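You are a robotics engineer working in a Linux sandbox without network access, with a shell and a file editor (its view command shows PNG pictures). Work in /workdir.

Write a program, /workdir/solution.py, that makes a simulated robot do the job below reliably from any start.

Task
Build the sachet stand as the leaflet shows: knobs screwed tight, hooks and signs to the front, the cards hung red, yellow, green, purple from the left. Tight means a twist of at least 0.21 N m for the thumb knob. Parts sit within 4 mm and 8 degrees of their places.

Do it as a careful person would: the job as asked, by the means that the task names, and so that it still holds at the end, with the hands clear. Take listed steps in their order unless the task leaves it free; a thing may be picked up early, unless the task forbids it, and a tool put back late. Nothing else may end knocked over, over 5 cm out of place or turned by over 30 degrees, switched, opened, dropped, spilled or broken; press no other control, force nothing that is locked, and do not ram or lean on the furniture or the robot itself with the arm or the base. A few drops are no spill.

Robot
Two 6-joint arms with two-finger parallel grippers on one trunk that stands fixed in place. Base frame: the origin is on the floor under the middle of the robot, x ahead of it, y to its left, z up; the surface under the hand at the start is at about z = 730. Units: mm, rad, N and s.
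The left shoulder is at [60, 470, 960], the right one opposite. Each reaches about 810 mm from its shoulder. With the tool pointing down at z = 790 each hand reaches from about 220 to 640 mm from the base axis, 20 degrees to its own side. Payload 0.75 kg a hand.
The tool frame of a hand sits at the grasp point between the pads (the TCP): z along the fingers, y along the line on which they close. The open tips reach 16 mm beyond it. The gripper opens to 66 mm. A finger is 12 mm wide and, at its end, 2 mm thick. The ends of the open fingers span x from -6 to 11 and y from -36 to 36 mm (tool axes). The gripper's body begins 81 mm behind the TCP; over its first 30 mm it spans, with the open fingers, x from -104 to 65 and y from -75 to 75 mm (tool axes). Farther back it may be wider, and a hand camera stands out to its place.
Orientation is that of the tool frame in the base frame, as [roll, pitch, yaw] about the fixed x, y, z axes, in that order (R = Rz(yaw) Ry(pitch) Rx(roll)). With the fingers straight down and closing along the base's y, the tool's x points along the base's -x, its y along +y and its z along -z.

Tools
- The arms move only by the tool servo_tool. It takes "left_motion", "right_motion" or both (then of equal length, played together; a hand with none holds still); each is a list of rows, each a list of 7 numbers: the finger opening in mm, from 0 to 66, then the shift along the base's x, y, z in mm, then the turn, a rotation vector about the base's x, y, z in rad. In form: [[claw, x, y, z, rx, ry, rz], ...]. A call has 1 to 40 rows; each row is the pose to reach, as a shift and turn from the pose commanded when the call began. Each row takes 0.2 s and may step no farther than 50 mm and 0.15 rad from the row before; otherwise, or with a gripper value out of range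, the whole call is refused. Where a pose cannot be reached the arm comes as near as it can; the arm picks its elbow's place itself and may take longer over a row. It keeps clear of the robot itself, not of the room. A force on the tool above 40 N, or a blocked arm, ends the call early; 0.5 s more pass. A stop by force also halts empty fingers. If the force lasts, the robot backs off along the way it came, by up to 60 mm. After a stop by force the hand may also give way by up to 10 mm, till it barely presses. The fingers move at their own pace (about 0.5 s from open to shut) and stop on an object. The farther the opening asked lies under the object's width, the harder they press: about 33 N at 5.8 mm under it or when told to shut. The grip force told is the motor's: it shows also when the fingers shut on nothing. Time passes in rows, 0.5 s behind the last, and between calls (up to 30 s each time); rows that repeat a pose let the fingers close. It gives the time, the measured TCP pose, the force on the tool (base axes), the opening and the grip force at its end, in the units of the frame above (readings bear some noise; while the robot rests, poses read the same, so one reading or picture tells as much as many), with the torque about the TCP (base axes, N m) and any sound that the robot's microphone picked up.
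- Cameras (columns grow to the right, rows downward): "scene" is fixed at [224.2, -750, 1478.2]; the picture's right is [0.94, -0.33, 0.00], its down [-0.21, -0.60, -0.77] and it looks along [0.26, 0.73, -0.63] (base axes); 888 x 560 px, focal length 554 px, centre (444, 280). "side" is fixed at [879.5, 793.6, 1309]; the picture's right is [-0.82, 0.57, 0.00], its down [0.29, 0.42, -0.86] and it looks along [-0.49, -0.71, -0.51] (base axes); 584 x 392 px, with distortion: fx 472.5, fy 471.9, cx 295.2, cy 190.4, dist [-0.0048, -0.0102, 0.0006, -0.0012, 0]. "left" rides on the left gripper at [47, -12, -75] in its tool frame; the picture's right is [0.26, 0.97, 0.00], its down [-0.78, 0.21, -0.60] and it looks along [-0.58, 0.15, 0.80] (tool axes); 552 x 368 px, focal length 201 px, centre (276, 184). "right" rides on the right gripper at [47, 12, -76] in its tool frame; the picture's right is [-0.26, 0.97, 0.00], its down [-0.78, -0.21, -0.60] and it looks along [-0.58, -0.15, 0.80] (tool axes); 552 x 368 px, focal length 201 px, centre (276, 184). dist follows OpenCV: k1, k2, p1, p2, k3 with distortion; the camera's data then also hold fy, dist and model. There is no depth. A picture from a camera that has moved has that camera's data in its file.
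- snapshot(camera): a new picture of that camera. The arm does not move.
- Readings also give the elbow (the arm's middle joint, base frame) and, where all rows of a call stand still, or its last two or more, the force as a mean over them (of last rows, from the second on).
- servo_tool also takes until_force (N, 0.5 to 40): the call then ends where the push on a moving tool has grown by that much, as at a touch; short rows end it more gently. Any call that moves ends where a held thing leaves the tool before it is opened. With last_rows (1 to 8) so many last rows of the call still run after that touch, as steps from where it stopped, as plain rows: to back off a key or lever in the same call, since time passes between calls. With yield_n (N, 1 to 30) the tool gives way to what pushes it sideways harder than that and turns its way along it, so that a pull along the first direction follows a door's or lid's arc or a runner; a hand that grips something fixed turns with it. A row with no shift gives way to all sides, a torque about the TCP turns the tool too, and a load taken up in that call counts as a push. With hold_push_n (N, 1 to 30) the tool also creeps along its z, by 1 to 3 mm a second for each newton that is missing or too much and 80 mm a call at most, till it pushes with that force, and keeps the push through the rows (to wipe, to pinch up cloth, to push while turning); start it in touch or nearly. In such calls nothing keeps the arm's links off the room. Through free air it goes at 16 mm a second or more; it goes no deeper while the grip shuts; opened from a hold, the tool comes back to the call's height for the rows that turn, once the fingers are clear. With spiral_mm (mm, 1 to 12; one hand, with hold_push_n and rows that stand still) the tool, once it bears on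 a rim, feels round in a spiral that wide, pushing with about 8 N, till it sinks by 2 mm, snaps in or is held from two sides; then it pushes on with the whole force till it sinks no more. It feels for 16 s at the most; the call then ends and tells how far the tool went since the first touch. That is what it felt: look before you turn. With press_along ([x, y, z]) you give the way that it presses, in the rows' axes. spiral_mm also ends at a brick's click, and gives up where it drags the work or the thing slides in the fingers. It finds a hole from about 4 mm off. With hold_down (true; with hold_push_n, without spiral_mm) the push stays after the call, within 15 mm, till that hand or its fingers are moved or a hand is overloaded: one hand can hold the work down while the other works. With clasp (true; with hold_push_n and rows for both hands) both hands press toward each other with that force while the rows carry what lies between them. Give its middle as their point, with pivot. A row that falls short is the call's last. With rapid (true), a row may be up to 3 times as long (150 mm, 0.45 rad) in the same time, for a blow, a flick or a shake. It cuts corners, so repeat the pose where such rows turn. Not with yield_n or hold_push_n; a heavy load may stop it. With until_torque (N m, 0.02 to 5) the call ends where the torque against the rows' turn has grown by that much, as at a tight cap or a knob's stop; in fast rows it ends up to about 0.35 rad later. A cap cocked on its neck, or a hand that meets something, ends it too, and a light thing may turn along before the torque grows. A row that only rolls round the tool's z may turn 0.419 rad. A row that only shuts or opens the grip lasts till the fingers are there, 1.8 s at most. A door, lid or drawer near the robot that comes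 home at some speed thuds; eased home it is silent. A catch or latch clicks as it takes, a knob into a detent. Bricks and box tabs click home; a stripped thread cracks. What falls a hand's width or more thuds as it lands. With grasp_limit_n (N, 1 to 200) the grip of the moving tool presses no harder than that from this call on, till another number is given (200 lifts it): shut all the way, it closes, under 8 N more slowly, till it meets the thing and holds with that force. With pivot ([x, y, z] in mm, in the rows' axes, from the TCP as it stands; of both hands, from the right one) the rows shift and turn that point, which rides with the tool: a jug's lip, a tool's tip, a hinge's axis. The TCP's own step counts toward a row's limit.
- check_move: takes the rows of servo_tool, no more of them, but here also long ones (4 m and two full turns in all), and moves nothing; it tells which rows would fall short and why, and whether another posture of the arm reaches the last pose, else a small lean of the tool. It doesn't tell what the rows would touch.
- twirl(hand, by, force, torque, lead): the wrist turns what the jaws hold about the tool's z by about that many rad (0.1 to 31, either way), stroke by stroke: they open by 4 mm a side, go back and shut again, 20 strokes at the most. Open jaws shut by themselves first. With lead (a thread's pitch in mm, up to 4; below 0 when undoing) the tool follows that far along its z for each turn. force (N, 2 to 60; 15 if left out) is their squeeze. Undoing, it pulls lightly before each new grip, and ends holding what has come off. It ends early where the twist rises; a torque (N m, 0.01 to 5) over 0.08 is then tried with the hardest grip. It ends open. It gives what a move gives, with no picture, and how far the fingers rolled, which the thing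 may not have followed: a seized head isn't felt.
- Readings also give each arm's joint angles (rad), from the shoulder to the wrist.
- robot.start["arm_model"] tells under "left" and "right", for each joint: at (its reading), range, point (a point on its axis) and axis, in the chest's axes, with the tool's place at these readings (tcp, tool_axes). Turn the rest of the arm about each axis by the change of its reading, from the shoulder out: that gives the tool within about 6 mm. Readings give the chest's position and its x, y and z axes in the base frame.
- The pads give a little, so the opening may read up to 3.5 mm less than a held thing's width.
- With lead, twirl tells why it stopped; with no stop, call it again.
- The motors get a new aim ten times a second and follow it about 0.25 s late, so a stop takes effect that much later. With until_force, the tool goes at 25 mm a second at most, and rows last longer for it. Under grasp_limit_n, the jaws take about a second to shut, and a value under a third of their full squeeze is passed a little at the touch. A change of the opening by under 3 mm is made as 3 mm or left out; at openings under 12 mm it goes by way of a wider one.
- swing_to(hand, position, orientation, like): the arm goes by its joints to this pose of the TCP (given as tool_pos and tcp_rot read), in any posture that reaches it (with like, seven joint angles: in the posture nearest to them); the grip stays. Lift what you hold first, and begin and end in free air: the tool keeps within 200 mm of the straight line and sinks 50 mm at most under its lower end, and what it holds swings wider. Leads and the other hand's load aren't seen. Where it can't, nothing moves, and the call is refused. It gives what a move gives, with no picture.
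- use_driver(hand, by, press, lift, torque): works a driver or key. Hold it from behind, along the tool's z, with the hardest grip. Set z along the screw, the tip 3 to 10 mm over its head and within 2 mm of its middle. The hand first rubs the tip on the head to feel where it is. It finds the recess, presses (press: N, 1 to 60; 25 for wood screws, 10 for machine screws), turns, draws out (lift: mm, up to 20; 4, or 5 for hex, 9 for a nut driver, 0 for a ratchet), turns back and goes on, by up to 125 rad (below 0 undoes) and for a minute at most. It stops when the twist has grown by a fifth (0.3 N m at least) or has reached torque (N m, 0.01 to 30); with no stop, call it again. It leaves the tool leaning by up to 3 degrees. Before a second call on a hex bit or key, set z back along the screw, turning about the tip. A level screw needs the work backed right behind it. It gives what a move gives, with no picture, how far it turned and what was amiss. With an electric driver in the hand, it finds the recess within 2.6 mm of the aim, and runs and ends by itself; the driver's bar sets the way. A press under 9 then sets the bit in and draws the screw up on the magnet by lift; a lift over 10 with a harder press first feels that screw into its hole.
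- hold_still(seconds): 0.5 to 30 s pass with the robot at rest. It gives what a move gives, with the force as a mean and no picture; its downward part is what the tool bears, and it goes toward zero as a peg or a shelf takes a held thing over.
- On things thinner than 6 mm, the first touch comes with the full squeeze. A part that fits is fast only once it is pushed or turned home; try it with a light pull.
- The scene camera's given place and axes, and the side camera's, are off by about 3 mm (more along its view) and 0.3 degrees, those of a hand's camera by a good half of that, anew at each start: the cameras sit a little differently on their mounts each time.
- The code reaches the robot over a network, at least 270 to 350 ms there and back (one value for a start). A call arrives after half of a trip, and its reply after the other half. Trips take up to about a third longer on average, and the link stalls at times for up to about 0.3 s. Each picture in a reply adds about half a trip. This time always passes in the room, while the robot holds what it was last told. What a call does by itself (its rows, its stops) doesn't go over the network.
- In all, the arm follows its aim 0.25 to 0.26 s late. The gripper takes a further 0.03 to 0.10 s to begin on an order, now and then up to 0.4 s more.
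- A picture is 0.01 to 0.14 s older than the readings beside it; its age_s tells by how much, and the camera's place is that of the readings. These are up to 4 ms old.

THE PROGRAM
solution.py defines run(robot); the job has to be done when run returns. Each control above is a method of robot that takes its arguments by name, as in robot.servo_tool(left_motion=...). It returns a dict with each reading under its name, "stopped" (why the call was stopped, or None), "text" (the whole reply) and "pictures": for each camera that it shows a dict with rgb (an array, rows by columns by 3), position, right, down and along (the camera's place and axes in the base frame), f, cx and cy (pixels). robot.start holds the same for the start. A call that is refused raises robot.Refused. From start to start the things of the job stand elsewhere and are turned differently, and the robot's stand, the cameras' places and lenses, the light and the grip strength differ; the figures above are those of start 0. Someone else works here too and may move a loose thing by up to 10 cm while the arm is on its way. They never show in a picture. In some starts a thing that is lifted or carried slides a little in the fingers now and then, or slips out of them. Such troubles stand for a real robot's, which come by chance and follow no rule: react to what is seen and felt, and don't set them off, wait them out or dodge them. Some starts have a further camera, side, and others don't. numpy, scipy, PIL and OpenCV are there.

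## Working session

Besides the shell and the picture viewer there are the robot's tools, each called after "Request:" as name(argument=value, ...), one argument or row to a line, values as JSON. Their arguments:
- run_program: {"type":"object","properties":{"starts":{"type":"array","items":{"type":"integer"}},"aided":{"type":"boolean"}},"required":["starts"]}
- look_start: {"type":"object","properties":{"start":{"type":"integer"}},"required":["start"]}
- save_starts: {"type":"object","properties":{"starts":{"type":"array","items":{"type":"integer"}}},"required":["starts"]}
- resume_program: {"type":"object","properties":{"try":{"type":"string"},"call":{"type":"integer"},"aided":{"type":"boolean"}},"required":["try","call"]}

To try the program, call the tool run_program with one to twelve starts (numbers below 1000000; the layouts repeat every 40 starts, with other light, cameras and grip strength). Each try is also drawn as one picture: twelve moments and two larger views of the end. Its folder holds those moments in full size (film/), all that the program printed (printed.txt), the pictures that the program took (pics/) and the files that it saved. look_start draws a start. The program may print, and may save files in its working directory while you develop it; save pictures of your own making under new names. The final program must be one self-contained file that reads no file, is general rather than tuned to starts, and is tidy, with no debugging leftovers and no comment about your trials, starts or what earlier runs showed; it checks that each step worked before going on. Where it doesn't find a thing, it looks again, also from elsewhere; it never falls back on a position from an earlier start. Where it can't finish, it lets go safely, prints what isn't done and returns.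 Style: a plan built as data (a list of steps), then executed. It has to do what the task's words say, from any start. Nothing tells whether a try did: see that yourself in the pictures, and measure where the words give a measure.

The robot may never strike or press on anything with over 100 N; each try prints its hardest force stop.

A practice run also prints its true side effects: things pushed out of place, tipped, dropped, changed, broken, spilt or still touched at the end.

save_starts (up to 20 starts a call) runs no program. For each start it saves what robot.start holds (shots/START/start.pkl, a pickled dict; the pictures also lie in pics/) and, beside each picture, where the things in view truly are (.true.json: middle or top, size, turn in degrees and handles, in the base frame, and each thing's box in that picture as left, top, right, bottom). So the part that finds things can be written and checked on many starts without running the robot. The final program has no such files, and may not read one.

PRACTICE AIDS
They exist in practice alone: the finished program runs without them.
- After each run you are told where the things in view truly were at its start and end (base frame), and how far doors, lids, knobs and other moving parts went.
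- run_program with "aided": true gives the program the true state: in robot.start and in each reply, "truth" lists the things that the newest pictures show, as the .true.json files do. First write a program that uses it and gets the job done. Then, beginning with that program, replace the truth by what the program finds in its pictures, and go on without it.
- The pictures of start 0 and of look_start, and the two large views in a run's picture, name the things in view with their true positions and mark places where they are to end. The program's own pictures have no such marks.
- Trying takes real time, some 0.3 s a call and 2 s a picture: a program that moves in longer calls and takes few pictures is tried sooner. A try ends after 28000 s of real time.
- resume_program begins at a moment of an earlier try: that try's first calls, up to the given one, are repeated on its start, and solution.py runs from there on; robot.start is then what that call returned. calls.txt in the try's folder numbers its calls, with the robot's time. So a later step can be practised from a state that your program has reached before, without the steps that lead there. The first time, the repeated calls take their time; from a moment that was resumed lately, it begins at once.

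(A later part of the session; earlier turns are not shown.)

```bash
cd /workdir; cat src/e_picture.py src/f_estimate.py
```

```text
# ---------------------------------------------------------------- pictures

DIRECTIONS = 12


def ramp(x, low, high):
    return np.clip((x - low) / (high - low), 0, 1)


def grey_level(rgb):
    """The colour that the neutral, well lit parts of a picture have."""
    pixels = cv2.blur(rgb, (5, 5))[::3, ::3].reshape(-1, 3).astype(float) + 1
    bright = pixels.mean(1)
    pixels = pixels[(bright > np.percentile(bright, 55)) & (bright < np.percentile(bright, 96))]
    cast = np.zeros(2)
    for limit in (0.22, 0.12, 0.08):
        tint = np.log(pixels[:, [0, 2]] / pixels[:, [1]])
        near = norm(tint - cast, axis=1) < limit
        if near.sum() > 50:
            cast = np.median(tint[near], 0)
    return np.exp([cast[0], 0, cast[1]]) * np.percentile(pixels[:, 1], 70)


class Picture:
    """One picture, with its colours told apart and its edges at hand."""

    def __init__(self, name, data, grey):
        self.name, self.f = name, data["f"]
        self.centre = np.array([data["cx"], data["cy"]]) - 0.5
        rgb = np.ascontiguousarray(data["rgb"][..., :3])
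        if "dist" in data:
            given = np.array([[data["f"], 0, self.centre[0]], [0, data.get("fy", self.f), self.centre[1]], [0, 0, 1]])
            plain = np.array([[self.f, 0, self.centre[0]], [0, self.f, self.centre[1]], [0, 0, 1]])
            rgb = cv2.undistort(rgb, given, np.array(data["dist"], float), None, plain)
        self.rgb = rgb
        self.size = np.array(rgb.shape[1::-1])
        self.colour = (rgb / grey).astype(np.float32)
        self.tone = cv2.GaussianBlur((self.colour + 0.12) ** 0.6, (0, 0), 0.6)
        self.blocked = np.zeros(rgb.shape[:2], np.uint8)
        self.maps, self.distances, self.edges = {}, {}, None
        grain = np.abs(self.tone[2:, 2:] - self.tone[:-2, 2:])[::3, ::3]
        self.noise = max(float(np.percentile(norm(grain, axis=2), 45)), 0.006)

    def project(self, points):
        """Points in the camera's frame to pixels."""
        return points[..., :2] / np.maximum(points[..., 2:], 1.0) * self.f + self.centre

    def rays(self, pixels):
        pixels = np.asarray(pixels, float)
        return np.concatenate([(pixels - self.centre) / self.f, np.ones_like(pixels[..., :1])], -1)

    def material(self, name):
        """How much each pixel looks like that material, from 0 to 1."""
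        if name not in self.maps:
            if "tints" not in self.maps:
                soft = np.log(cv2.GaussianBlur(self.colour, (0, 0), 0.9) + 0.05)
                light = cv2.GaussianBlur(self.colour.max(2), (0, 0), 0.7)
                self.maps["tints"] = soft[..., 0] - soft[..., 1], soft[..., 2] - soft[..., 1], light
            r, b, light = self.maps["tints"]
            self.maps[name] = {
                "any": lambda: np.ones_like(r),
                "blue": lambda: ramp(b - r, 0.15, 0.3) * ramp(-r, 0.02, 0.09) * ramp(b, 0.04, 0.11),
                "wood": lambda: ramp(r - b, 0.2, 0.36) * ramp(r, 0.02, 0.08) * ramp(-r, -0.5, -0.38)
                * ramp(-b, 0.05, 0.15) * ramp(b, -0.95, -0.7),
                "dark": lambda: ramp(-light, -0.68, -0.48) * ramp(-np.abs(r - b), -0.55, -0.3),
                "white": lambda: ramp(light, 0.6, 0.95) * ramp(-np.abs(r - b), -0.3, -0.15),
                "red": lambda: ramp(r, 0.27, 0.42) * ramp(r + b, 0.05, 0.2) * ramp(-b, -0.18, -0.06),
                "yellow": lambda: ramp(-b, 0.35, 0.5) * ramp(-b - 2.4 * r, -0.05, 0.1) * ramp(r, -0.1, 0),
                "green": lambda: ramp(-r, 0.04, 0.13) * ramp(-b, 0.08, 0.2),
                "purple": lambda: ramp(r, 0.04, 0.12) * ramp(b, 0.03, 0.12),
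                "steel": lambda: ramp(light, 0.3, 0.5) * ramp(-np.abs(r - b), -0.36, -0.2),
            }[name]().astype(np.float32)
        return self.maps[name]

    def edge_distance(self, material, direction):
        """The distance to the nearest edge that has the material on the side of that direction."""
        if self.edges is None:
            soft = cv2.GaussianBlur(self.tone, (0, 0), 0.7)
            gx, gy = (cv2.Sobel(soft, cv2.CV_32F, *order, scale=1000 / 4) for order in ((1, 0), (0, 1)))
            level = 1000 * (0.022 + 1.1 * self.noise)
            rows, cols = np.nonzero(cv2.Canny(gx.astype(np.int16), gy.astype(np.int16), 0.6 * level, level, L2gradient=True))
            gx, gy = gx[rows, cols], gy[rows, cols]
            self.edges = rows, cols, 0.5 * np.arctan2(2 * (gx * gy).sum(1), (gx * gx - gy * gy).sum(1))
        key = material, direction % (DIRECTIONS // 2) if material == "any" else direction
        if key not in self.distances:
            rows, cols, angles = self.edges
            a = direction * 2 * np.pi / DIRECTIONS
            keep = (np.abs(np.cos(angles - a)) > 0.9) & (self.blocked[rows, cols] == 0)
            pixels, step = np.c_[cols, rows][keep], np.array([np.cos(a), np.sin(a)])
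            if material != "any" and len(pixels):
                near = self.material(material)
                pixels = pixels[np.maximum(sample(near, pixels + 1.5 * step), sample(near, pixels + 3 * step)) > 0.4]
            free = np.ones(self.blocked.shape, np.uint8)
            free[pixels[:, 1], pixels[:, 0]] = 0
            self.distances[key] = (np.minimum(cv2.distanceTransform(free, cv2.DIST_L2, 3), 63) * 4).astype(np.uint8)
        return self.distances[key]


def sample(image, pixels):
    """The image at these (column, row) places, interpolated."""
    pixels = np.asarray(pixels, np.float32)
    count = pixels[..., 0].size
    padded = np.zeros((-(-count // 1000) * 1000 or 1000, 2), np.float32)
    padded[:count] = pixels.reshape(-1, 2)
    values = cv2.remap(image, padded.reshape(-1, 1000, 2), None, cv2.INTER_LINEAR, borderMode=cv2.BORDER_REPLICATE)
    return values.reshape(len(padded), -1)[:count].reshape(pixels.shape[:-1] + image.shape[2:])


# ---------------------------------------------------------------- the estimate of where everything is

def spread(shift, tilt, lift=None, spin=None):
    """Standard deviations of a pose (mm and degrees): along and about x and y, then along and about z."""
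    lift, spin = shift if lift is None else lift, tilt if spin is None else spin
    return np.array([shift, shift, lift, rad(tilt), rad(tilt), rad(spin)])


@dataclass
class Frame:
    parent: str
    columns: slice
    base: np.ndarray
    shape: Shape = None
    shown: bool = True


@dataclass
class Sighting:
    """The edge samples of one thing that a picture can show."""
    name: str
    points: np.ndarray
    tangents: np.ndarray
    sides: np.ndarray
    outline: np.ndarray
    materials: np.ndarray
    weights: np.ndarray
    edges: np.ndarray

    def only(self, index):
        return Sighting(self.name, *(column[index] for column in list(vars(self).values())[1:]))


def facing(picture, name, shape, T):
    """A shape's edge samples, three pixels apart, that stand out when it has this pose in the camera's frame."""
    S = shape.samples
    points, tangents = apply(T, S[:, :3]), S[:, 3:6] @ T[:3, :3].T
    bulge = unit(np.cross(tangents, points)) * S[:, 13:14]
    points = points + bulge
    pixels = picture.project(points)
    along = picture.project(points + tangents) - pixels
    normals = unit(along[:, ::-1] * [1, -1])
    widths = [((picture.project(points + 0.02 * (S[:, k:k + 3] @ T[:3, :3].T - 2 * bulge)) - pixels) * normals).sum(1) * 50
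              for k in (6, 9)]
    narrow, wide = np.sort(np.abs(widths), 0)
    outline = (widths[0] * widths[1] > 0) | (narrow < 0.3)
    keep = np.diff(np.floor(np.cumsum(np.minimum(norm(along, axis=1) / 3, 1))), prepend=0) > 0
    return Sighting(name, apply(inv(T), points), S[:, 3:6], np.sign(widths[0] + widths[1]), outline, S[:, 12].astype(int),
                    S[:, 14], S[:, 15].astype(int)).only(keep & np.where(outline, wide > 1.0, narrow > 3.0))


@dataclass
class Fit:
    """What a picture says: the correction, what remains unsure, and the share of each thing's edges that was found."""
    step: np.ndarray = None
    shrink: np.ndarray = None
    surprise: float = 0.0
    support: dict = field(default_factory=dict)
    counts: dict = field(default_factory=dict)

    @property
    def share(self):
        return sum(self.support[n] * c for n, c in self.counts.items()) / max(1, sum(self.counts.values()))


class Estimate:
    """A tree of frames with one joint covariance, corrected by fitting the things' edges to pictures."""

    def __init__(self):
        self.frames, self.arms = {}, {}
        self.P = np.zeros((0, 0))
        self.random = np.random.default_rng(0)

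    def grow(self, sigma):
        n = len(self.P)
        self.P = np.pad(self.P, (0, len(sigma)))
        self.P[n:, n:] = np.diag(np.square(sigma))
        return slice(n, n + len(sigma))

    def put(self, name, parent, base, sigma, shape=None):
        """Sets a frame down afresh, forgetting what was known about it."""
        if name not in self.frames:
            self.frames[name] = Frame(parent, self.grow(sigma), base.copy(), shape)
            return
        frame = self.frames[name]
        frame.parent, frame.base, frame.shape, frame.shown = parent, base.copy(), shape or frame.shape, True
        self.P[frame.columns] = self.P[:, frame.columns] = 0
        self.loosen(name, sigma)

    def loosen(self, name, sigma, about=np.eye(4)):
        """Adds doubt about a frame, given in the axes of another pose in that frame."""
        c, A = self.frames[name].columns, adjoint(about)
        self.P[c, c] += A @ np.diag(np.square(sigma)) @ A.T

    def pose(self, name, step=None):
        if name is None:
            return np.eye(4)
        if name in self.arms:
            return self.arms[name].true_pose(step)
        frame = self.frames[name]
        T = self.pose(frame.parent, step) @ frame.base
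        return T if step is None else T @ pose(step[frame.columns][:3], turn(step[frame.columns][3:]))

    def relative(self, name, to):
        return inv(self.pose(to)) @ self.pose(name)

    def twists(self, name):
        """How each unknown moves a frame, as twists in the base frame."""
        S = np.zeros((6, len(self.P)))
        while name is not None:
            if name in self.arms:
                S[:, self.arms[name].columns] = self.arms[name].twists()
                break
            S[:, self.frames[name].columns] = adjoint(self.pose(name))
            name = self.frames[name].parent
        return S

    def doubt(self, name, to, at=(0, 0, 0)):
        """The covariance of a frame's point and turn against another frame, in base axes."""
        A = adjoint(pose(-apply(self.pose(name), at))) @ (self.twists(name) - self.twists(to))
        return A @ self.P @ A.T

    def attach(self, name, parent):
        """From now on the frame rides on another parent."""
        frame = self.frames[name]
        A = np.eye(len(self.P))
        A[frame.columns] = adjoint(inv(self.pose(name))) @ (self.twists(name) - self.twists(parent))
        frame.base, frame.parent = self.relative(name, parent), parent
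        self.P = A @ self.P @ A.T

    def ride(self, name, camera):
        """A thing that was just found in a picture shares that camera's doubt, but for its height and its tilt."""
        c, A = self.frames[name].columns, np.eye(len(self.P))
        T, eye, S = self.pose(name), self.pose(camera)[:3, 3], self.twists(camera)
        move, ray = S[:3] + np.cross(S[3:].T, T[:3, 3]).T, T[:3, 3] - eye
        level = np.vstack([move - np.outer(ray / ray[2], move[2]), np.outer(Z, S[5])])
        A[c] += adjoint(pose(R=T[:3, :3].T)) @ level
        self.P = A @ self.P @ A.T

    def save(self):
        return self.P.copy(), {n: replace(f) for n, f in self.frames.items()}, [arm.errors.copy() for arm in self.arms.values()]

    def restore(self, saved):
        self.P, self.frames = saved[0].copy(), {n: replace(f) for n, f in saved[1].items()}
        for arm, errors in zip(self.arms.values(), saved[2]):
            arm.errors = errors.copy()

    def accept(self, fit):
        for frame in self.frames.values():
            frame.base = frame.base @ pose(fit.step[frame.columns][:3], turn(fit.step[frame.columns][3:]))
        for arm in self.arms.values():
            arm.errors += fit.step[arm.columns]
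        self.P = self.P - fit.shrink
        self.P = (self.P + self.P.T) / 2

    def observe(self, A, misfit, sigma):
        """Takes in a direct measurement: A times the unknowns equals the misfit."""
        gain = self.P @ A.T @ np.linalg.inv(A @ self.P @ A.T + np.diag(np.square(sigma)))
        self.accept(Fit(gain @ misfit, gain @ A @ self.P))

    def visible(self, picture, name, points, step=None, skin=0.25):
        """Which of a thing's points lie in the picture, hidden neither by an arm nor by a thing; and their pixels."""
        eye = self.pose(picture.name, step)
        points = apply(inv(eye) @ self.pose(name, step), points)
        pixels = picture.project(points)
        index = np.flatnonzero((points[:, 2] > 12) & np.all((pixels > 4) & (pixels < picture.size - 5), 1))
        cells = np.round(pixels[index]).astype(int)
        index = index[picture.blocked[cells[:, 1], cells[:, 0]] == 0]
        index = index[~hidden(eye[:3, 3], apply(eye, points[index]), BEAM.solids)]
        for other, frame in self.frames.items():
            if frame.shape and frame.shown and frame.shape.solids and len(index):
                back = inv(self.pose(other, step)) @ eye
                index = index[~hidden(back[:3, 3], apply(back, points[index]), frame.shape.solids, skin)]
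        return index, pixels[index]

    def sighting(self, picture, name, step=None):
        s = facing(picture, name, self.frames[name].shape, inv(self.pose(picture.name, step)) @ self.pose(name, step))
        return s.only(self.visible(picture, name, s.points, step)[0])

    def likeness(self, picture, name, step=None):
        """For each of a thing's spots that the picture shows, how much it has the colour that it should."""
        spots = self.frames[name].shape.turned_to((inv(self.pose(name, step)) @ self.pose(picture.name, step))[:3, 3])
        index, pixels = self.visible(picture, name, spots[:, :3], step, 2.1)
        return np.array([sample(picture.material(MATERIALS[int(m)]), pixel[None])[0] for m, pixel in zip(spots[index, 6], pixels)])

    def project(self, picture, sightings, step, moves):
        """Pixels, inward normals, depths and the pixels' derivatives for all samples."""
        eye, out = inv(self.pose(picture.name, step)), []
        for s in sightings:
            T = eye @ self.pose(s.name, step)
            p = apply(T, s.points)
            pixels = picture.project(p)
            normals = unit((picture.project(p + s.tangents @ T[:3, :3].T) - pixels)[:, ::-1] * [1, -1]) * s.sides[:, None]
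            move = moves[s.name]
            dp = move[:3] + np.cross(move[3:].T, p[:, None, :]).transpose(0, 2, 1)
            depth = np.maximum(p[:, 2], 5)[:, None, None]
            out.append((pixels, normals, depth.ravel(), picture.f / depth * (dp[:, :2] - p[:, :2, None] / depth * dp[:, 2:])))
        return [np.concatenate(column) for column in zip(*out)]

    def fit(self, picture, names, effort=1.0):
        """Searches the picture, as widely as the doubt asks, for the things' edges. Changes nothing."""
        sightings = [s for s in (self.sighting(picture, n) for n in names) if len(s.points)]
        if sum(len(s.points) for s in sightings) < 8:
            return Fit(np.zeros(len(self.P)), 0 * self.P, 0.0, dict.fromkeys(names, 0.0), dict.fromkeys(names, 0))
        own, back = self.twists(picture.name), adjoint(inv(self.pose(picture.name)))
        A = {n: back @ (self.twists(n) - own) for n in names}
        stack = np.vstack([a * np.repeat([1, 100], 3)[:, None] for a in A.values()])
        values, vectors = np.linalg.eigh(stack @ self.P @ stack.T)
        gain = self.P @ stack.T @ (vectors[:, values > 1e-4] / np.sqrt(values[values > 1e-4]))
        moves = {n: a @ gain for n, a in A.items()}
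        guesses = self.search(picture, sightings, gain, moves, effort)
        fits = [self.refine(picture, names, gain, moves, z) for z in guesses]
        return max(fits, key=lambda f: f.share - 0.002 * f.surprise ** 2)

    def search(self, picture, sightings, gain, moves, effort):
        """A coarse search by distance to like edges; gives the best few distinct guesses."""
        size = gain.shape[1]
        pixels, normals, _, J = self.project(picture, sightings, None, moves)
        materials = np.concatenate([s.materials for s in sightings])
        weights = np.concatenate([s.weights * np.where(s.outline, 1, 0.4) for s in sightings])
        some = self.random.permutation(len(pixels))[:260]
        pixels, normals, J, materials, weights = (a[some] for a in (pixels, normals, J, materials, weights))
        across = np.einsum("ni,nik->nk", normals, J)
        values, axes = np.linalg.eigh(across.T @ across / len(some))
        reach = np.sqrt(np.maximum(values, 0))
        if size == 0 or reach.max() < 0.8:
            return [np.zeros(size)]
        axes, reach = axes[:, reach > 0.25], reach[reach > 0.25]
        bins = np.round(np.arctan2(normals[:, 1], normals[:, 0]) * DIRECTIONS / (2 * np.pi)).astype(int) % DIRECTIONS
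        keys, layer = np.unique(np.c_[materials, bins], axis=0, return_inverse=True)
        layers = np.stack([picture.edge_distance(MATERIALS[m], b) for m, b in keys])
        layers = np.pad(np.where(picture.blocked > 0, 254, np.minimum(layers, 250)), ((0, 0), (1, 1), (1, 1)), constant_values=254)
        (width, height), layer = picture.size + 2, layer.ravel()
        slopes = (J @ axes).astype(np.float32)

        def score(zs, scale):
            z = zs.astype(np.float32)
            u = np.clip(pixels[:, 0] + 1.5 + z @ slopes[:, 0].T, 0, width - 1).astype(np.int32)
            v = np.clip(pixels[:, 1] + 1.5 + z @ slopes[:, 1].T, 0, height - 1).astype(np.int32)
            table = np.exp(-0.5 * (np.arange(256) / 4 / scale) ** 2).astype(np.float32)
            table[254] = 0.25
            return table[layers.ravel()[(layer * height + v) * width + u]] @ weights / weights.sum() - 0.004 * (zs ** 2).sum(1)

        def leaders(zs, scores, apart, most):
            chosen, order = [], np.argsort(-scores)[:400]
            while len(order) and len(chosen) < most:
                chosen.append(order[0])
                order = order[norm((zs[order] - zs[order[0]]) * reach, axis=1) > apart]
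            return zs[chosen], scores[chosen]

        scale = float(np.clip(norm(reach) / 3.5, 1.5, 9))
        count = int(effort * np.clip(150 * np.prod(np.maximum(1.6 * reach / scale, 1)), 300, 5000))
        zs = np.vstack([np.zeros(len(reach)), 1.35 * self.random.standard_normal((count, len(reach)))])
        zs, scores = leaders(zs, score(zs, scale), scale, 24)
        while True:
            for shrink in (0.9, 0.5):
                jumps = self.random.standard_normal((len(zs), 36, len(reach))) * np.minimum(shrink * scale / reach, 0.7)
                jumps[:, 0] = 0
                tries = zs[:, None] + jumps
                scores = score(tries.reshape(-1, len(reach)), scale).reshape(len(zs), -1)
                zs, scores = tries[np.arange(len(zs)), scores.argmax(1)], scores.max(1)
            if scale <= 1.5:
                break
            zs, scores = leaders(zs, scores, 0.7 * scale, max(8, len(zs) * 2 // 3))
            scale = max(1.5, scale * 0.62)
        zs, scores = leaders(zs, scores, 2.0, 3)
        return [axes @ z for z, s in zip(zs, scores) if s > scores[0] - 0.08]

    @staticmethod
    def match(picture, pixels, normals, materials, scale):
        """For each sample, the offset along its normal to the likeliest edge, and how clear that edge is."""
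        span = int(2 * min(2.5 * scale, 8)) + 3
        offsets = np.arange(-span - 2, span + 3) / 2
        line = pixels[:, None] + offsets[:, None] * normals[:, None]
        sideways = (normals[:, ::-1] * [1, -1])[:, None]
        tones = sum(sample(picture.tone, line + k * sideways) for k in (-2.2, -0.75, 0.75, 2.2)) / 4
        strength = norm(tones[:, 3:-1] - tones[:, 1:-3], axis=2) + norm(tones[:, 4:] - tones[:, :-4], axis=2) / 2
        offsets, line = offsets[2:-2], line[:, 2:-2]
        likeness = np.ones_like(strength)
        for m in set(materials) - {0}:
            rows = materials == m
            near = picture.material(MATERIALS[m])
            likeness[rows] = np.maximum(*(sample(near, line[rows] + k * normals[rows, None]) for k in (1.5, 3.0)))
        before, peak, after = strength[:, :-2], strength[:, 1:-1], strength[:, 2:]
        clear = ramp(peak, 0.008 + 0.55 * picture.noise, 0.03 + 1.6 * picture.noise) * (0.3 + 0.7 * likeness[:, 1:-1])
        clear *= (peak >= before) & (peak > after)
        merit = clear * np.sqrt(peak) * np.exp(-0.5 * (offsets[1:-1] / (1.3 * scale)) ** 2)
        best = np.arange(len(pixels)), merit.argmax(1)
        curve = np.minimum(before[best] - 2 * peak[best] + after[best], -1e-9)
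        return offsets[1:-1][best[1]] + np.clip(0.25 * (before[best] - after[best]) / curve, -0.25, 0.25), clear[best]

    def refine(self, picture, names, gain, moves, z):
        """Gauss-Newton on the edges found near the guess."""
        size = len(z)
        sightings = [self.sighting(picture, n, gain @ z) for n in names]
        counts = {s.name: len(s.points) for s in sightings}
        if sum(counts.values()) < 8:
            return Fit(0 * gain @ z, 0 * self.P, 0.0, dict.fromkeys(names, 0.0), counts)
        materials, trust = (np.concatenate([getattr(s, k) for s in sightings]) for k in ("materials", "weights"))
        owner = np.repeat(np.arange(len(names)), list(counts.values()))
        edge = np.unique(owner * 1000 + np.concatenate([s.edges for s in sightings]), return_inverse=True)[1]
        for scale in (2.5, 1.8, 1.3, 1.0, 0.9):
            pixels, normals, depth, J = self.project(picture, sightings, gain @ z, moves)
            offsets, clear = self.match(picture, pixels, normals, materials, scale)
            J = np.einsum("ni,nik->nk", normals, J)
            bias = 0.3 ** 2 + (0.22 * picture.f / depth) ** 2
            width = np.sqrt((0.8 * scale) ** 2 + bias)
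            change = np.zeros(size)
            for _ in range(3):
                rest = offsets - J @ change
                good = clear / (1 + (rest / width) ** 2) ** 2
                w = trust * good / (0.5 ** 2 + 0.5 * bias * np.bincount(edge, good)[edge])
                H = np.eye(size) + (J * w[:, None]).T @ J
                change = np.linalg.solve(H, J.T @ (w * offsets) - z)
            z = z + change
        found = (np.abs(offsets - J @ change) < 1.2 * width) * np.minimum(1.5 * clear, 1)
        support = {n: float(found[owner == i] @ trust[owner == i] / max(trust[owner == i].sum(), 1e-9)) for i, n in enumerate(names)}
        return Fit(gain @ z, gain @ (np.eye(size) - np.linalg.inv(H)) @ gain.T, float(norm(z)), support, counts)
```

```bash
cd /workdir; cat src/g_arm.py src/h_cell.py
```

```text
# ---------------------------------------------------------------- one arm: its errors and its friction

OFFSET_DOUBT = rad([1.3, 1.3, 1.6, 3, 3, 3])
FLEX_DOUBT = rad([0, 1.0, 1.0, 0.8, 0.8, 0])
WANDER = rad([0.22, 0.22, 0.28, 0.5, 0.5, 0.5])
USUAL_FRICTION = rad([[0, 0, 0.15, 0], [0, 0, 0.3, 0.8], [0, 0, 0.2, 0.2], [0, 0, 0.15, 0], [0, 0, 0.17, 0], [0, 0, 0.1, 0]])
FRICTION_DOUBT = rad([[.04, 0, .07, 0], [.15, .8, .15, .5], [.12, .5, .1, .15], [.06, .25, .07, 0], [.08, .25, .07, 0], [.05, 0, .05, 0]])
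SLIP = rad(0.17)
STIFFNESS = 1000.0 * np.array([150, 140, 150, 55, 60, 14])


def read_pose(reading, hand):
    return pose(reading[hand + "_tool_pos"], Rotation.from_euler("xyz", reading[hand + "_tcp_rot"]).as_matrix())


def camera_pose(data):
    return pose(data["position"], Rotation.from_matrix(np.c_[data["right"], data["down"], data["along"]]).as_matrix())


class Arm:
    """The readings q are off from the true joint angles by errors that the pictures bring to light.

    A moving joint comes to rest short of its command by its sag, plus or minus its play. Both have a fixed part and
    one that grows with the load, and all four are learnt.
    """

    def __init__(self, hand, estimate, start):
        self.hand, self.tool, self.estimate = hand, hand + " tool", estimate
        self.columns = estimate.grow(np.r_[OFFSET_DOUBT, FLEX_DOUBT, WANDER, 1.5, 1.5, 1.5])
        self.errors = np.zeros(21)
        estimate.arms[self.tool] = self
        self.q, self.load = None, None
        self.read(start)
        self.command, self.in_step = read_pose(start, hand), False
        self.opening, self.held = min(self.gap, 66.0), None
        self.friction, self.friction_doubt = USUAL_FRICTION.copy(), np.array([np.diag(d ** 2) for d in FRICTION_DOUBT])
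        self.doubt_sag(0.6)

    def read(self, reading):
        angles = np.array(reading[self.hand + "_joint angles"])[[0, 1, 3, 4, 5, 6]]
        other = inverse(self.hand, read_pose(reading, self.hand))
        self.note(angles + (other - angles) / 2 * (np.abs(other - angles).max() < 0.01))
        self.gap, self.squeeze = reading[self.hand + "_finger_gap"], reading[self.hand + "_grasp_force"]
        self.force = np.array(reading[self.hand + "_wrist_force"])
        self.twist = -read_pose(reading, self.hand)[:3, 2] @ reading[self.hand + "_torque"]

    def note(self, q):
        """Takes a new reading; the farther the joints went, the less is known of their passing errors."""
        if self.q is not None:
            way = np.abs(q - self.q)
            keep = np.exp(-(way.sum() / 6 + way) / 1.2 - 0.04 * np.minimum(way / rad(0.5), 1) - 0.002)
            rows, P = slice(self.columns.start + 12, self.columns.start + 18), self.estimate.P
            P[rows] *= keep[:, None]
            P[:, rows] *= keep
            P[rows, rows] += np.diag(WANDER ** 2 * (1 - keep ** 2))
            self.errors[12:18] *= keep
        self.q, self.load = q, gravity_load(self.hand, q)

    def deviation(self, load, errors):
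        return errors[:6] + errors[6:12] * load + errors[12:18]

    def true_pose(self, step=None):
        errors = self.errors if step is None else self.errors + step[self.columns]
        return shifted(forward(self.hand, self.q + self.deviation(self.load, errors)), errors[18:])

    def twists(self):
        J = jacobian(self.hand, self.q + self.deviation(self.load, self.errors), -self.errors[18:])
        return np.hstack([J, J * self.load, J, np.eye(6)[:, :3]])

    def solve(self, T):
        """The readings at which the tool truly has this pose."""
        q = inverse(self.hand, shifted(T, -self.errors[18:]))
        return q - self.deviation(gravity_load(self.hand, q), self.errors)

    def pose_at(self, q):
        return shifted(forward(self.hand, q + self.deviation(gravity_load(self.hand, q), self.errors)), self.errors[18:])

    def boxes(self, q, gap):
        """The room that the arm truly takes at these readings; the gripper's boxes come first."""
        upper, fore, tool = links(self.hand, q + self.deviation(self.load, self.errors))[:3]
        parts = [placed(tool, gripper_boxes(gap)), placed(fore, FOREARM_BOXES), placed(upper, UPPER_ARM_BOXES)]
        if self.held:
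            parts.append(placed(tool @ self.estimate.relative(self.held, self.tool), SHAPES[self.held].boxes))
        return placed(pose(self.errors[18:]), np.concatenate(parts))

    def lead(self, q, way=0.0):
        """How far beyond these readings the command must lie for joints that go this way; for no way, to hold still."""
        load = gravity_load(self.hand, q)
        sag, loaded_sag, play, loaded_play = self.friction.T
        return sag + loaded_sag * load + way * np.maximum(play + loaded_play * np.abs(load), rad(0.04))

    def pressing(self, point, force):
        """What to add to the joint commands for a point of the tool to press with this force."""
        return jacobian(self.hand, self.q, apply(forward(self.hand, self.q), point))[:3].T @ force / STIFFNESS

    def doubt_sag(self, degrees):
        """Forgets the fixed part of the sag, which also stands for any error in the command that is on record."""
        self.friction[:, 0], self.friction_doubt[:, 0], self.friction_doubt[:, :, 0] = 0, 0, 0
        self.friction_doubt[:, 0, 0] = FRICTION_DOUBT[:, 0] ** 2 + rad(degrees) ** 2

    def commands(self, path):
        """Joint commands under which the readings follow a path, and the way each joint was going at its end."""
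        commands, way = [], np.zeros(6)
        steps = np.diff(path, axis=0, prepend=[self.q])
        moving = np.abs(steps).sum(0) > 0.6 * SLIP
        for q, step in zip(path, steps):
            way = np.where(moving & (np.abs(step) > 1e-5), np.sign(step), way)
            commands.append(q + self.lead(q, way))
        return commands, way

    def learn(self, before, command, way):
        """Corrects the friction figures by where a free move came to rest."""
        travel = self.q - before
        way = np.where((way == 0) & (np.abs(travel) > 0.4 * SLIP), np.sign(travel), way)
        drift = min(np.abs(travel).sum(), 1) * (1 if self.in_step else 5) + 0.15
        for j in range(6):
            C = self.friction_doubt[j] + np.diag([drift * FRICTION_DOUBT[j, 0], 0, 0.2 * FRICTION_DOUBT[j, 2], 0]) ** 2
            a = np.array([1, self.load[j], way[j], way[j] * abs(self.load[j])])
            misfit = command[j] - self.q[j] - a @ self.friction[j]
            if way[j] and (abs(travel[j]) > 0.4 * SLIP or misfit * way[j] > 0):
                gain = C @ a / (a @ C @ a + SLIP ** 2)
                self.friction[j] += gain * np.clip(misfit, -rad(2), rad(2))
                C = C - np.outer(gain, a @ C)
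            self.friction_doubt[j] = C
        if self.in_step:
            self.friction[:, 0] = np.clip(self.friction[:, 0], -2 * FRICTION_DOUBT[:, 0], 2 * FRICTION_DOUBT[:, 0])

    def fewest_joints(self, T, point, tolerance):
        """Readings that bring the tool near a close pose. Each joint that moves slips a little, so few are moved.

        The tolerance is a matrix that scales the misfit of the point and of the turn to one.
        """
        now = self.true_pose()
        wanted = tolerance @ np.r_[apply(T, point) - apply(now, point), difference(now, T)[1]]
        J = tolerance @ jacobian(self.hand, self.q, apply(forward(self.hand, self.q), point))
        best, least = np.zeros(6), wanted @ wanted
        for code in range(1, 64):
            chosen = np.array([code >> j & 1 for j in range(6)], bool)
            step = np.zeros(6)
            step[chosen] = np.linalg.solve(J[:, chosen].T @ J[:, chosen] + 1e-3 * np.eye(chosen.sum()), J[:, chosen].T @ wanted)
            cost = np.sum((wanted - J @ step) ** 2) + SLIP ** 2 * np.sum(J[:, chosen] ** 2)
            if cost < least and np.abs(step[chosen]).min() > 0.8 * SLIP:
                best, least = step, cost
        return self.q + best, float(np.sqrt(wanted @ wanted))


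# ---------------------------------------------------------------- moving and looking

class Trouble(Exception):
    """A step did not go as it should."""


def tolerance(across, along, tilt, spin=None, axis=Z):
    """A matrix that scales a misfit to one: mm across and along an axis, degrees away from it and about it."""
    lengthwise = np.outer(unit(axis), unit(axis))
    crosswise, out = np.eye(3) - lengthwise, np.zeros((6, 6))
    out[:3, :3] = crosswise / across + lengthwise / along
    out[3:, 3:] = crosswise / rad(tilt) + lengthwise / rad(tilt if spin is None else spin)
    return out


def between(A, B, share, point=(0, 0, 0)):
    """A pose on the way from A to B, along which a point that rides with them goes straight."""
    R = turn(share * difference(A, B)[1]) @ A[:3, :3]
    return pose((1 - share) * apply(A, point) + share * apply(B, point) - R @ np.asarray(point, float), R)


class Cell:
    """The robot, and the estimate of it and of the things around it."""

    def __init__(self, robot):
        self.robot, self.estimate = robot, Estimate()
        self.arms = {hand: Arm(hand, self.estimate, robot.start) for hand in HANDS}
        self.grey, self.fixed, self.views = {}, np.zeros((0, 5, 3)), []
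        self.random = np.random.default_rng(1)
        for camera, data in robot.start["pictures"].items():
            self.grey[camera] = grey_level(data["rgb"])
            if camera in HANDS:
                self.calibrate(self.arms[camera], data)
            else:
                self.estimate.put(camera, None, camera_pose(data), spread(2.5, 0.25, 4.5))

    def calibrate(self, arm, data):
        """Finds where a hand's camera sits from the outline of that hand's fingers."""
        self.estimate.put(arm.hand, arm.tool, inv(arm.command) @ camera_pose(data), spread(1.6, 0.2, 2.3))
        self.estimate.put("fingers", arm.tool, np.eye(4), spread(0.15, 0.05), fingers_shape(arm.gap))
        fit = self.estimate.fit(Picture(arm.hand, data, self.grey[arm.hand]), ["fingers"])
        if fit.share > 0.6:
            self.estimate.accept(fit)
        self.estimate.frames["fingers"].shape = None

    def pose(self, name):
        return self.estimate.pose(name)

    def things(self):
        return [name for name, frame in self.estimate.frames.items() if frame.shape and frame.shown]

    # ------------------------------------------------------------ commands

    def call(self, control, **arguments):
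        reply = getattr(self.robot, control)(**arguments)
        for arm in self.arms.values():
            arm.read(reply)
        return reply

    def send(self, hand, commands, **options):
        """Plays joint commands, one a row; steps that are too long for a row are divided. Tells why it stopped early."""
        arm, poses = self.arms[hand], []
        for q in commands:
            last, T = poses[-1] if poses else arm.command, forward(hand, q)
            shift, swing = difference(last, T)
            count = int(max(norm(shift) / 48, norm(swing) / 0.145)) + 1
            poses += [between(last, T, (i + 1) / count) for i in range(count)]
        for first in range(0, len(poses), 40):
            part = poses[first:first + 40]
            rows = [[float(v) for v in np.r_[(arm.opening, *difference(arm.command, T))]] for T in part]
            reply = self.call("servo_tool", **{hand + "_motion": rows}, **options)
            arm.command = part[-1]
            if reply["stopped"]:
                self.lose_step(hand)
                return reply["stopped"]
        return None

    def lose_step(self, hand):
        """After a call that moved the command by itself, takes it to lie where the arm rests."""
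        arm = self.arms[hand]
        arm.doubt_sag(1.0)
        arm.command, arm.in_step = forward(hand, arm.q), False

    def regain_step(self, hand):
        """Sets the command anew as a whole pose, the one that holds the arm where it is."""
        arm = self.arms[hand]
        sag = arm.lead(arm.q) - arm.friction[:, 0]
        T = forward(hand, arm.q + sag)
        try:
            self.call("swing_to", hand=hand, position=T[:3, 3].tolist(), like=np.insert(arm.q, 2, 0).tolist(),
                      orientation=Rotation.from_matrix(T[:3, :3]).as_euler("xyz").tolist())
        except self.robot.Refused:
            return
        arm.command, arm.in_step = T, True
        arm.doubt_sag(0)

    def follow(self, hand, path):
        """Moves the readings along a path through free air, then eases the command so that the joints do not creep."""
        arm = self.arms[hand]
        before, (commands, way) = arm.q, arm.commands(path)
        stopped = self.send(hand, [*commands, commands[-1], commands[-1], path[-1] + arm.lead(path[-1])])
        if stopped:
            raise Trouble(f"the {hand} arm was stopped: {stopped}")
        arm.learn(before, commands[-1], way)

    def urge(self, hand, path, extra=0.0):
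        """Follows a path as far as what the tool touches allows; the extra is added to the commands and stays."""
        commands = list(np.array(self.arms[hand].commands(path)[0]) + extra)
        return self.send(hand, commands + commands[-1:])

    def rest(self, hand, rows=1, **options):
        """Commands the arm to where it is, so that it presses on nothing; the fingers go to their opening."""
        arm = self.arms[hand]
        return self.send(hand, [arm.q + arm.lead(arm.q)] * rows, **options)

    def fingers(self, hand, opening, **options):
        arm = self.arms[hand]
        arm.opening = opening
        self.call("servo_tool", **{hand + "_motion": [[float(opening), 0, 0, 0, 0, 0, 0]] * 2}, **options)
        return arm.gap

    def roll(self, hand, angle, **options):
        """Turns the tool about its own axis by the wrist's last joint alone."""
        arm = self.arms[hand]
        count = int(abs(angle) / (0.4 if arm.in_step else 0.14)) + 1
        rows = [[float(v) for v in np.r_[arm.opening, 0, 0, 0, angle * (i + 1) / count * arm.command[:3, 2]]] for i in range(count)]
        reply = self.call("servo_tool", **{hand + "_motion": (rows + rows[-1:])[:40]}, **options)
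        arm.command = arm.command @ pose(R=Rz(angle * min(40 / count, 1)))
        if reply["stopped"]:
            self.lose_step(hand)

    def line(self, hand, T, pace=12.0, point=(0, 0, 0)):
        """Readings along the straight way to a true pose, pace mm apart."""
        arm = self.arms[hand]
        now = arm.true_pose()
        count = int(max(norm(apply(T, point) - apply(now, point)) / pace, norm(difference(now, T)[1]) / (0.006 * pace))) + 1
        path = [arm.solve(between(now, T, (i + 1) / count, point)) for i in range(count)]
        if min(map(joint_room, path)) < -0.02 or np.abs(np.diff([arm.q, *path], axis=0)).max() > 0.6:
            raise Trouble(f"the {hand} arm cannot go straight there")
        return path

    def slide(self, hand, T, pace=12.0, point=(0, 0, 0)):
        self.follow(hand, self.line(hand, T, pace, point))

    def settle(self, hand, T, within, point=(0, 0, 0), tries=5):
        """Nudges the tool toward a close pose until its misfit is within the tolerance; gives the misfit that is left."""
        arm = self.arms[hand]
        for attempt in range(tries + 1):
            q, misfit = arm.fewest_joints(T, point, within)
            if misfit < 1 or attempt == tries or np.array_equal(q, arm.q):
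                return misfit
            count = int(np.abs(q - arm.q).max() / rad(2.5)) + 1
            self.follow(hand, np.linspace(arm.q, q, count + 1)[1:])

    # ------------------------------------------------------------ keeping clear

    def obstacles(self, hand, ignore=()):
        other = self.arms[OTHER[hand]]
        skip = {*ignore, self.arms[hand].held, other.held}
        parts = [placed(self.pose(n), SHAPES[n].boxes) for n in self.things() if n not in skip]
        return np.concatenate([TRUNK, self.fixed, *parts, *([] if other.hand in skip else [other.boxes(other.q, other.gap)])])

    def clearance(self, hand, path, obstacles, gap=None):
        """The least distance from the obstacles at each point of a path."""
        arm = self.arms[hand]
        boxes = np.concatenate([arm.boxes(q, arm.gap if gap is None else gap) for q in path])
        return separation(boxes, obstacles).reshape(len(path), -1).min(1)

    def joint_line(self, hand, a, b, pace):
        sweep = np.abs(b - a) @ [600, 600, 450, 200, 200, 120]
        return np.linspace(a, b, int(sweep / pace) + 2)

    def route(self, hand, goal, margin=22.0):
        """Corners of a way in joint space that keeps its distance, less so near ends that lie closer than that."""
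        arm, obstacles = self.arms[hand], self.obstacles(hand)
        ends = np.array([arm.q, goal])
        tips, room = np.array([arm.pose_at(q)[:3, 3] for q in ends]), self.clearance(hand, ends, obstacles)

        def clear(a, b):
            path = self.joint_line(hand, a, b, 25)
            away = norm(np.array([forward(hand, q)[:3, 3] for q in path])[:, None] - tips, axis=2)
            needed = np.minimum((room - 2 + 0.2 * np.maximum(away - 15, 0)).min(1), margin)
            return bool(np.all(self.clearance(hand, path, obstacles) >= needed))

        def exits(q):
            T, out = arm.pose_at(q), [q]
            inward = unit((shoulder(hand) - T[:3, 3]) * [1, 1, 0])
            for size in (50, 110, 200, 300):
                for way in (Z, -T[:3, 2], unit(Z + inward), inward, *unit(self.random.normal(size=(2, 3)) + Z + inward)):
                    via = arm.solve(shifted(T, size * way))
                    if joint_room(via) > 0.02 and np.abs(via - q).max() < 2 and clear(q, via):
                        out.append(via)
            return out

        if clear(*ends):
            return [goal]
        pairs = [(a, b) for a in exits(arm.q) for b in exits(goal)]
        pairs.sort(key=lambda p: sum(len(self.joint_line(hand, *leg, 10)) for leg in zip((arm.q, *p), (*p, goal))))
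        for a, b in pairs[1:120]:
            if clear(a, b):
                return [a, b, goal]
        raise Trouble(f"no clear way for the {hand} arm")

    def travel(self, hand, T, pace=40.0):
        """Takes the tool to a true pose by a clear way."""
        arm = self.arms[hand]
        goal = arm.solve(T)
        if joint_room(goal) < 0:
            raise Trouble(f"the {hand} arm does not reach there")
        if not arm.in_step and self.clearance(hand, [arm.q], self.obstacles(hand))[0] > 20:
            self.regain_step(hand)
        path = [arm.q]
        for corner in self.route(hand, goal):
            a, b = path[-1], corner
            if np.abs(b - a).max() > 1e-6:
                dense = np.array([forward(hand, q) for q in np.linspace(a, b, 9)])
                steps = np.array([list(map(norm, difference(A, B))) for A, B in zip(dense, dense[1:])]).sum(0)
                count = int(1.25 * max(steps[0] / pace, steps[1] / (0.0033 * pace))) + 1
                share = np.linspace(0, 1, count + 1)[1:]
                path += list(a + np.outer(share - 0.12 * np.sin(2 * np.pi * share), b - a))
        self.follow(hand, path[1:] or [goal])

    # ------------------------------------------------------------ pictures

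    def snap(self, camera):
        return self.picture(camera, self.robot.snapshot(camera=camera)["pictures"][camera])

    def picture(self, camera, data):
        """Wraps a camera's data, with the arms blocked out."""
        picture, eye = Picture(camera, data, self.grey[camera]), inv(self.pose(camera))
        for hand, arm in self.arms.items():
            if hand == camera:
                hulls = [apply(arm.true_pose(), (np.array(h) + [0, arm.gap / 2, 0]) * [1, s, 1]) for h in FINGER_OUTLINES for s in (-1, 1)]
            else:
                boxes = arm.boxes(arm.q, arm.gap)[:len(gripper_boxes(0)) + 3]
                boxes[:, 4] += 2
                hulls = corners(boxes)
            for hull in hulls:
                points = apply(eye, hull)
                if hand == camera or points[:, 2].min() > 10:
                    pixels = np.clip(picture.project(points), -9e3, 9e3).astype(np.int32)
                    cv2.fillConvexPoly(picture.blocked, cv2.convexHull(pixels), 1)
        picture.blocked = cv2.dilate(picture.blocked, np.ones((7, 7), np.uint8))
        return picture

    def look(self, camera, names, picture=None, least=0.45):
        """Fits the named things to a picture; those that it bears out correct the estimate. Gives the fit."""
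        picture = picture or self.snap(camera)
        first = fit = self.estimate.fit(picture, names)
        for _ in range(2):
            good = [n for n in fit.counts if fit.counts[n] >= 5 and fit.support[n] >= least]
            if len(good) == sum(count >= 5 for count in fit.counts.values()) or not good:
                break
            fit = self.estimate.fit(picture, good)
        if good:
            self.estimate.accept(fit)
        return Fit(fit.step, fit.shrink, fit.surprise, {**first.support, **fit.support}, {**first.counts, **fit.counts})
```

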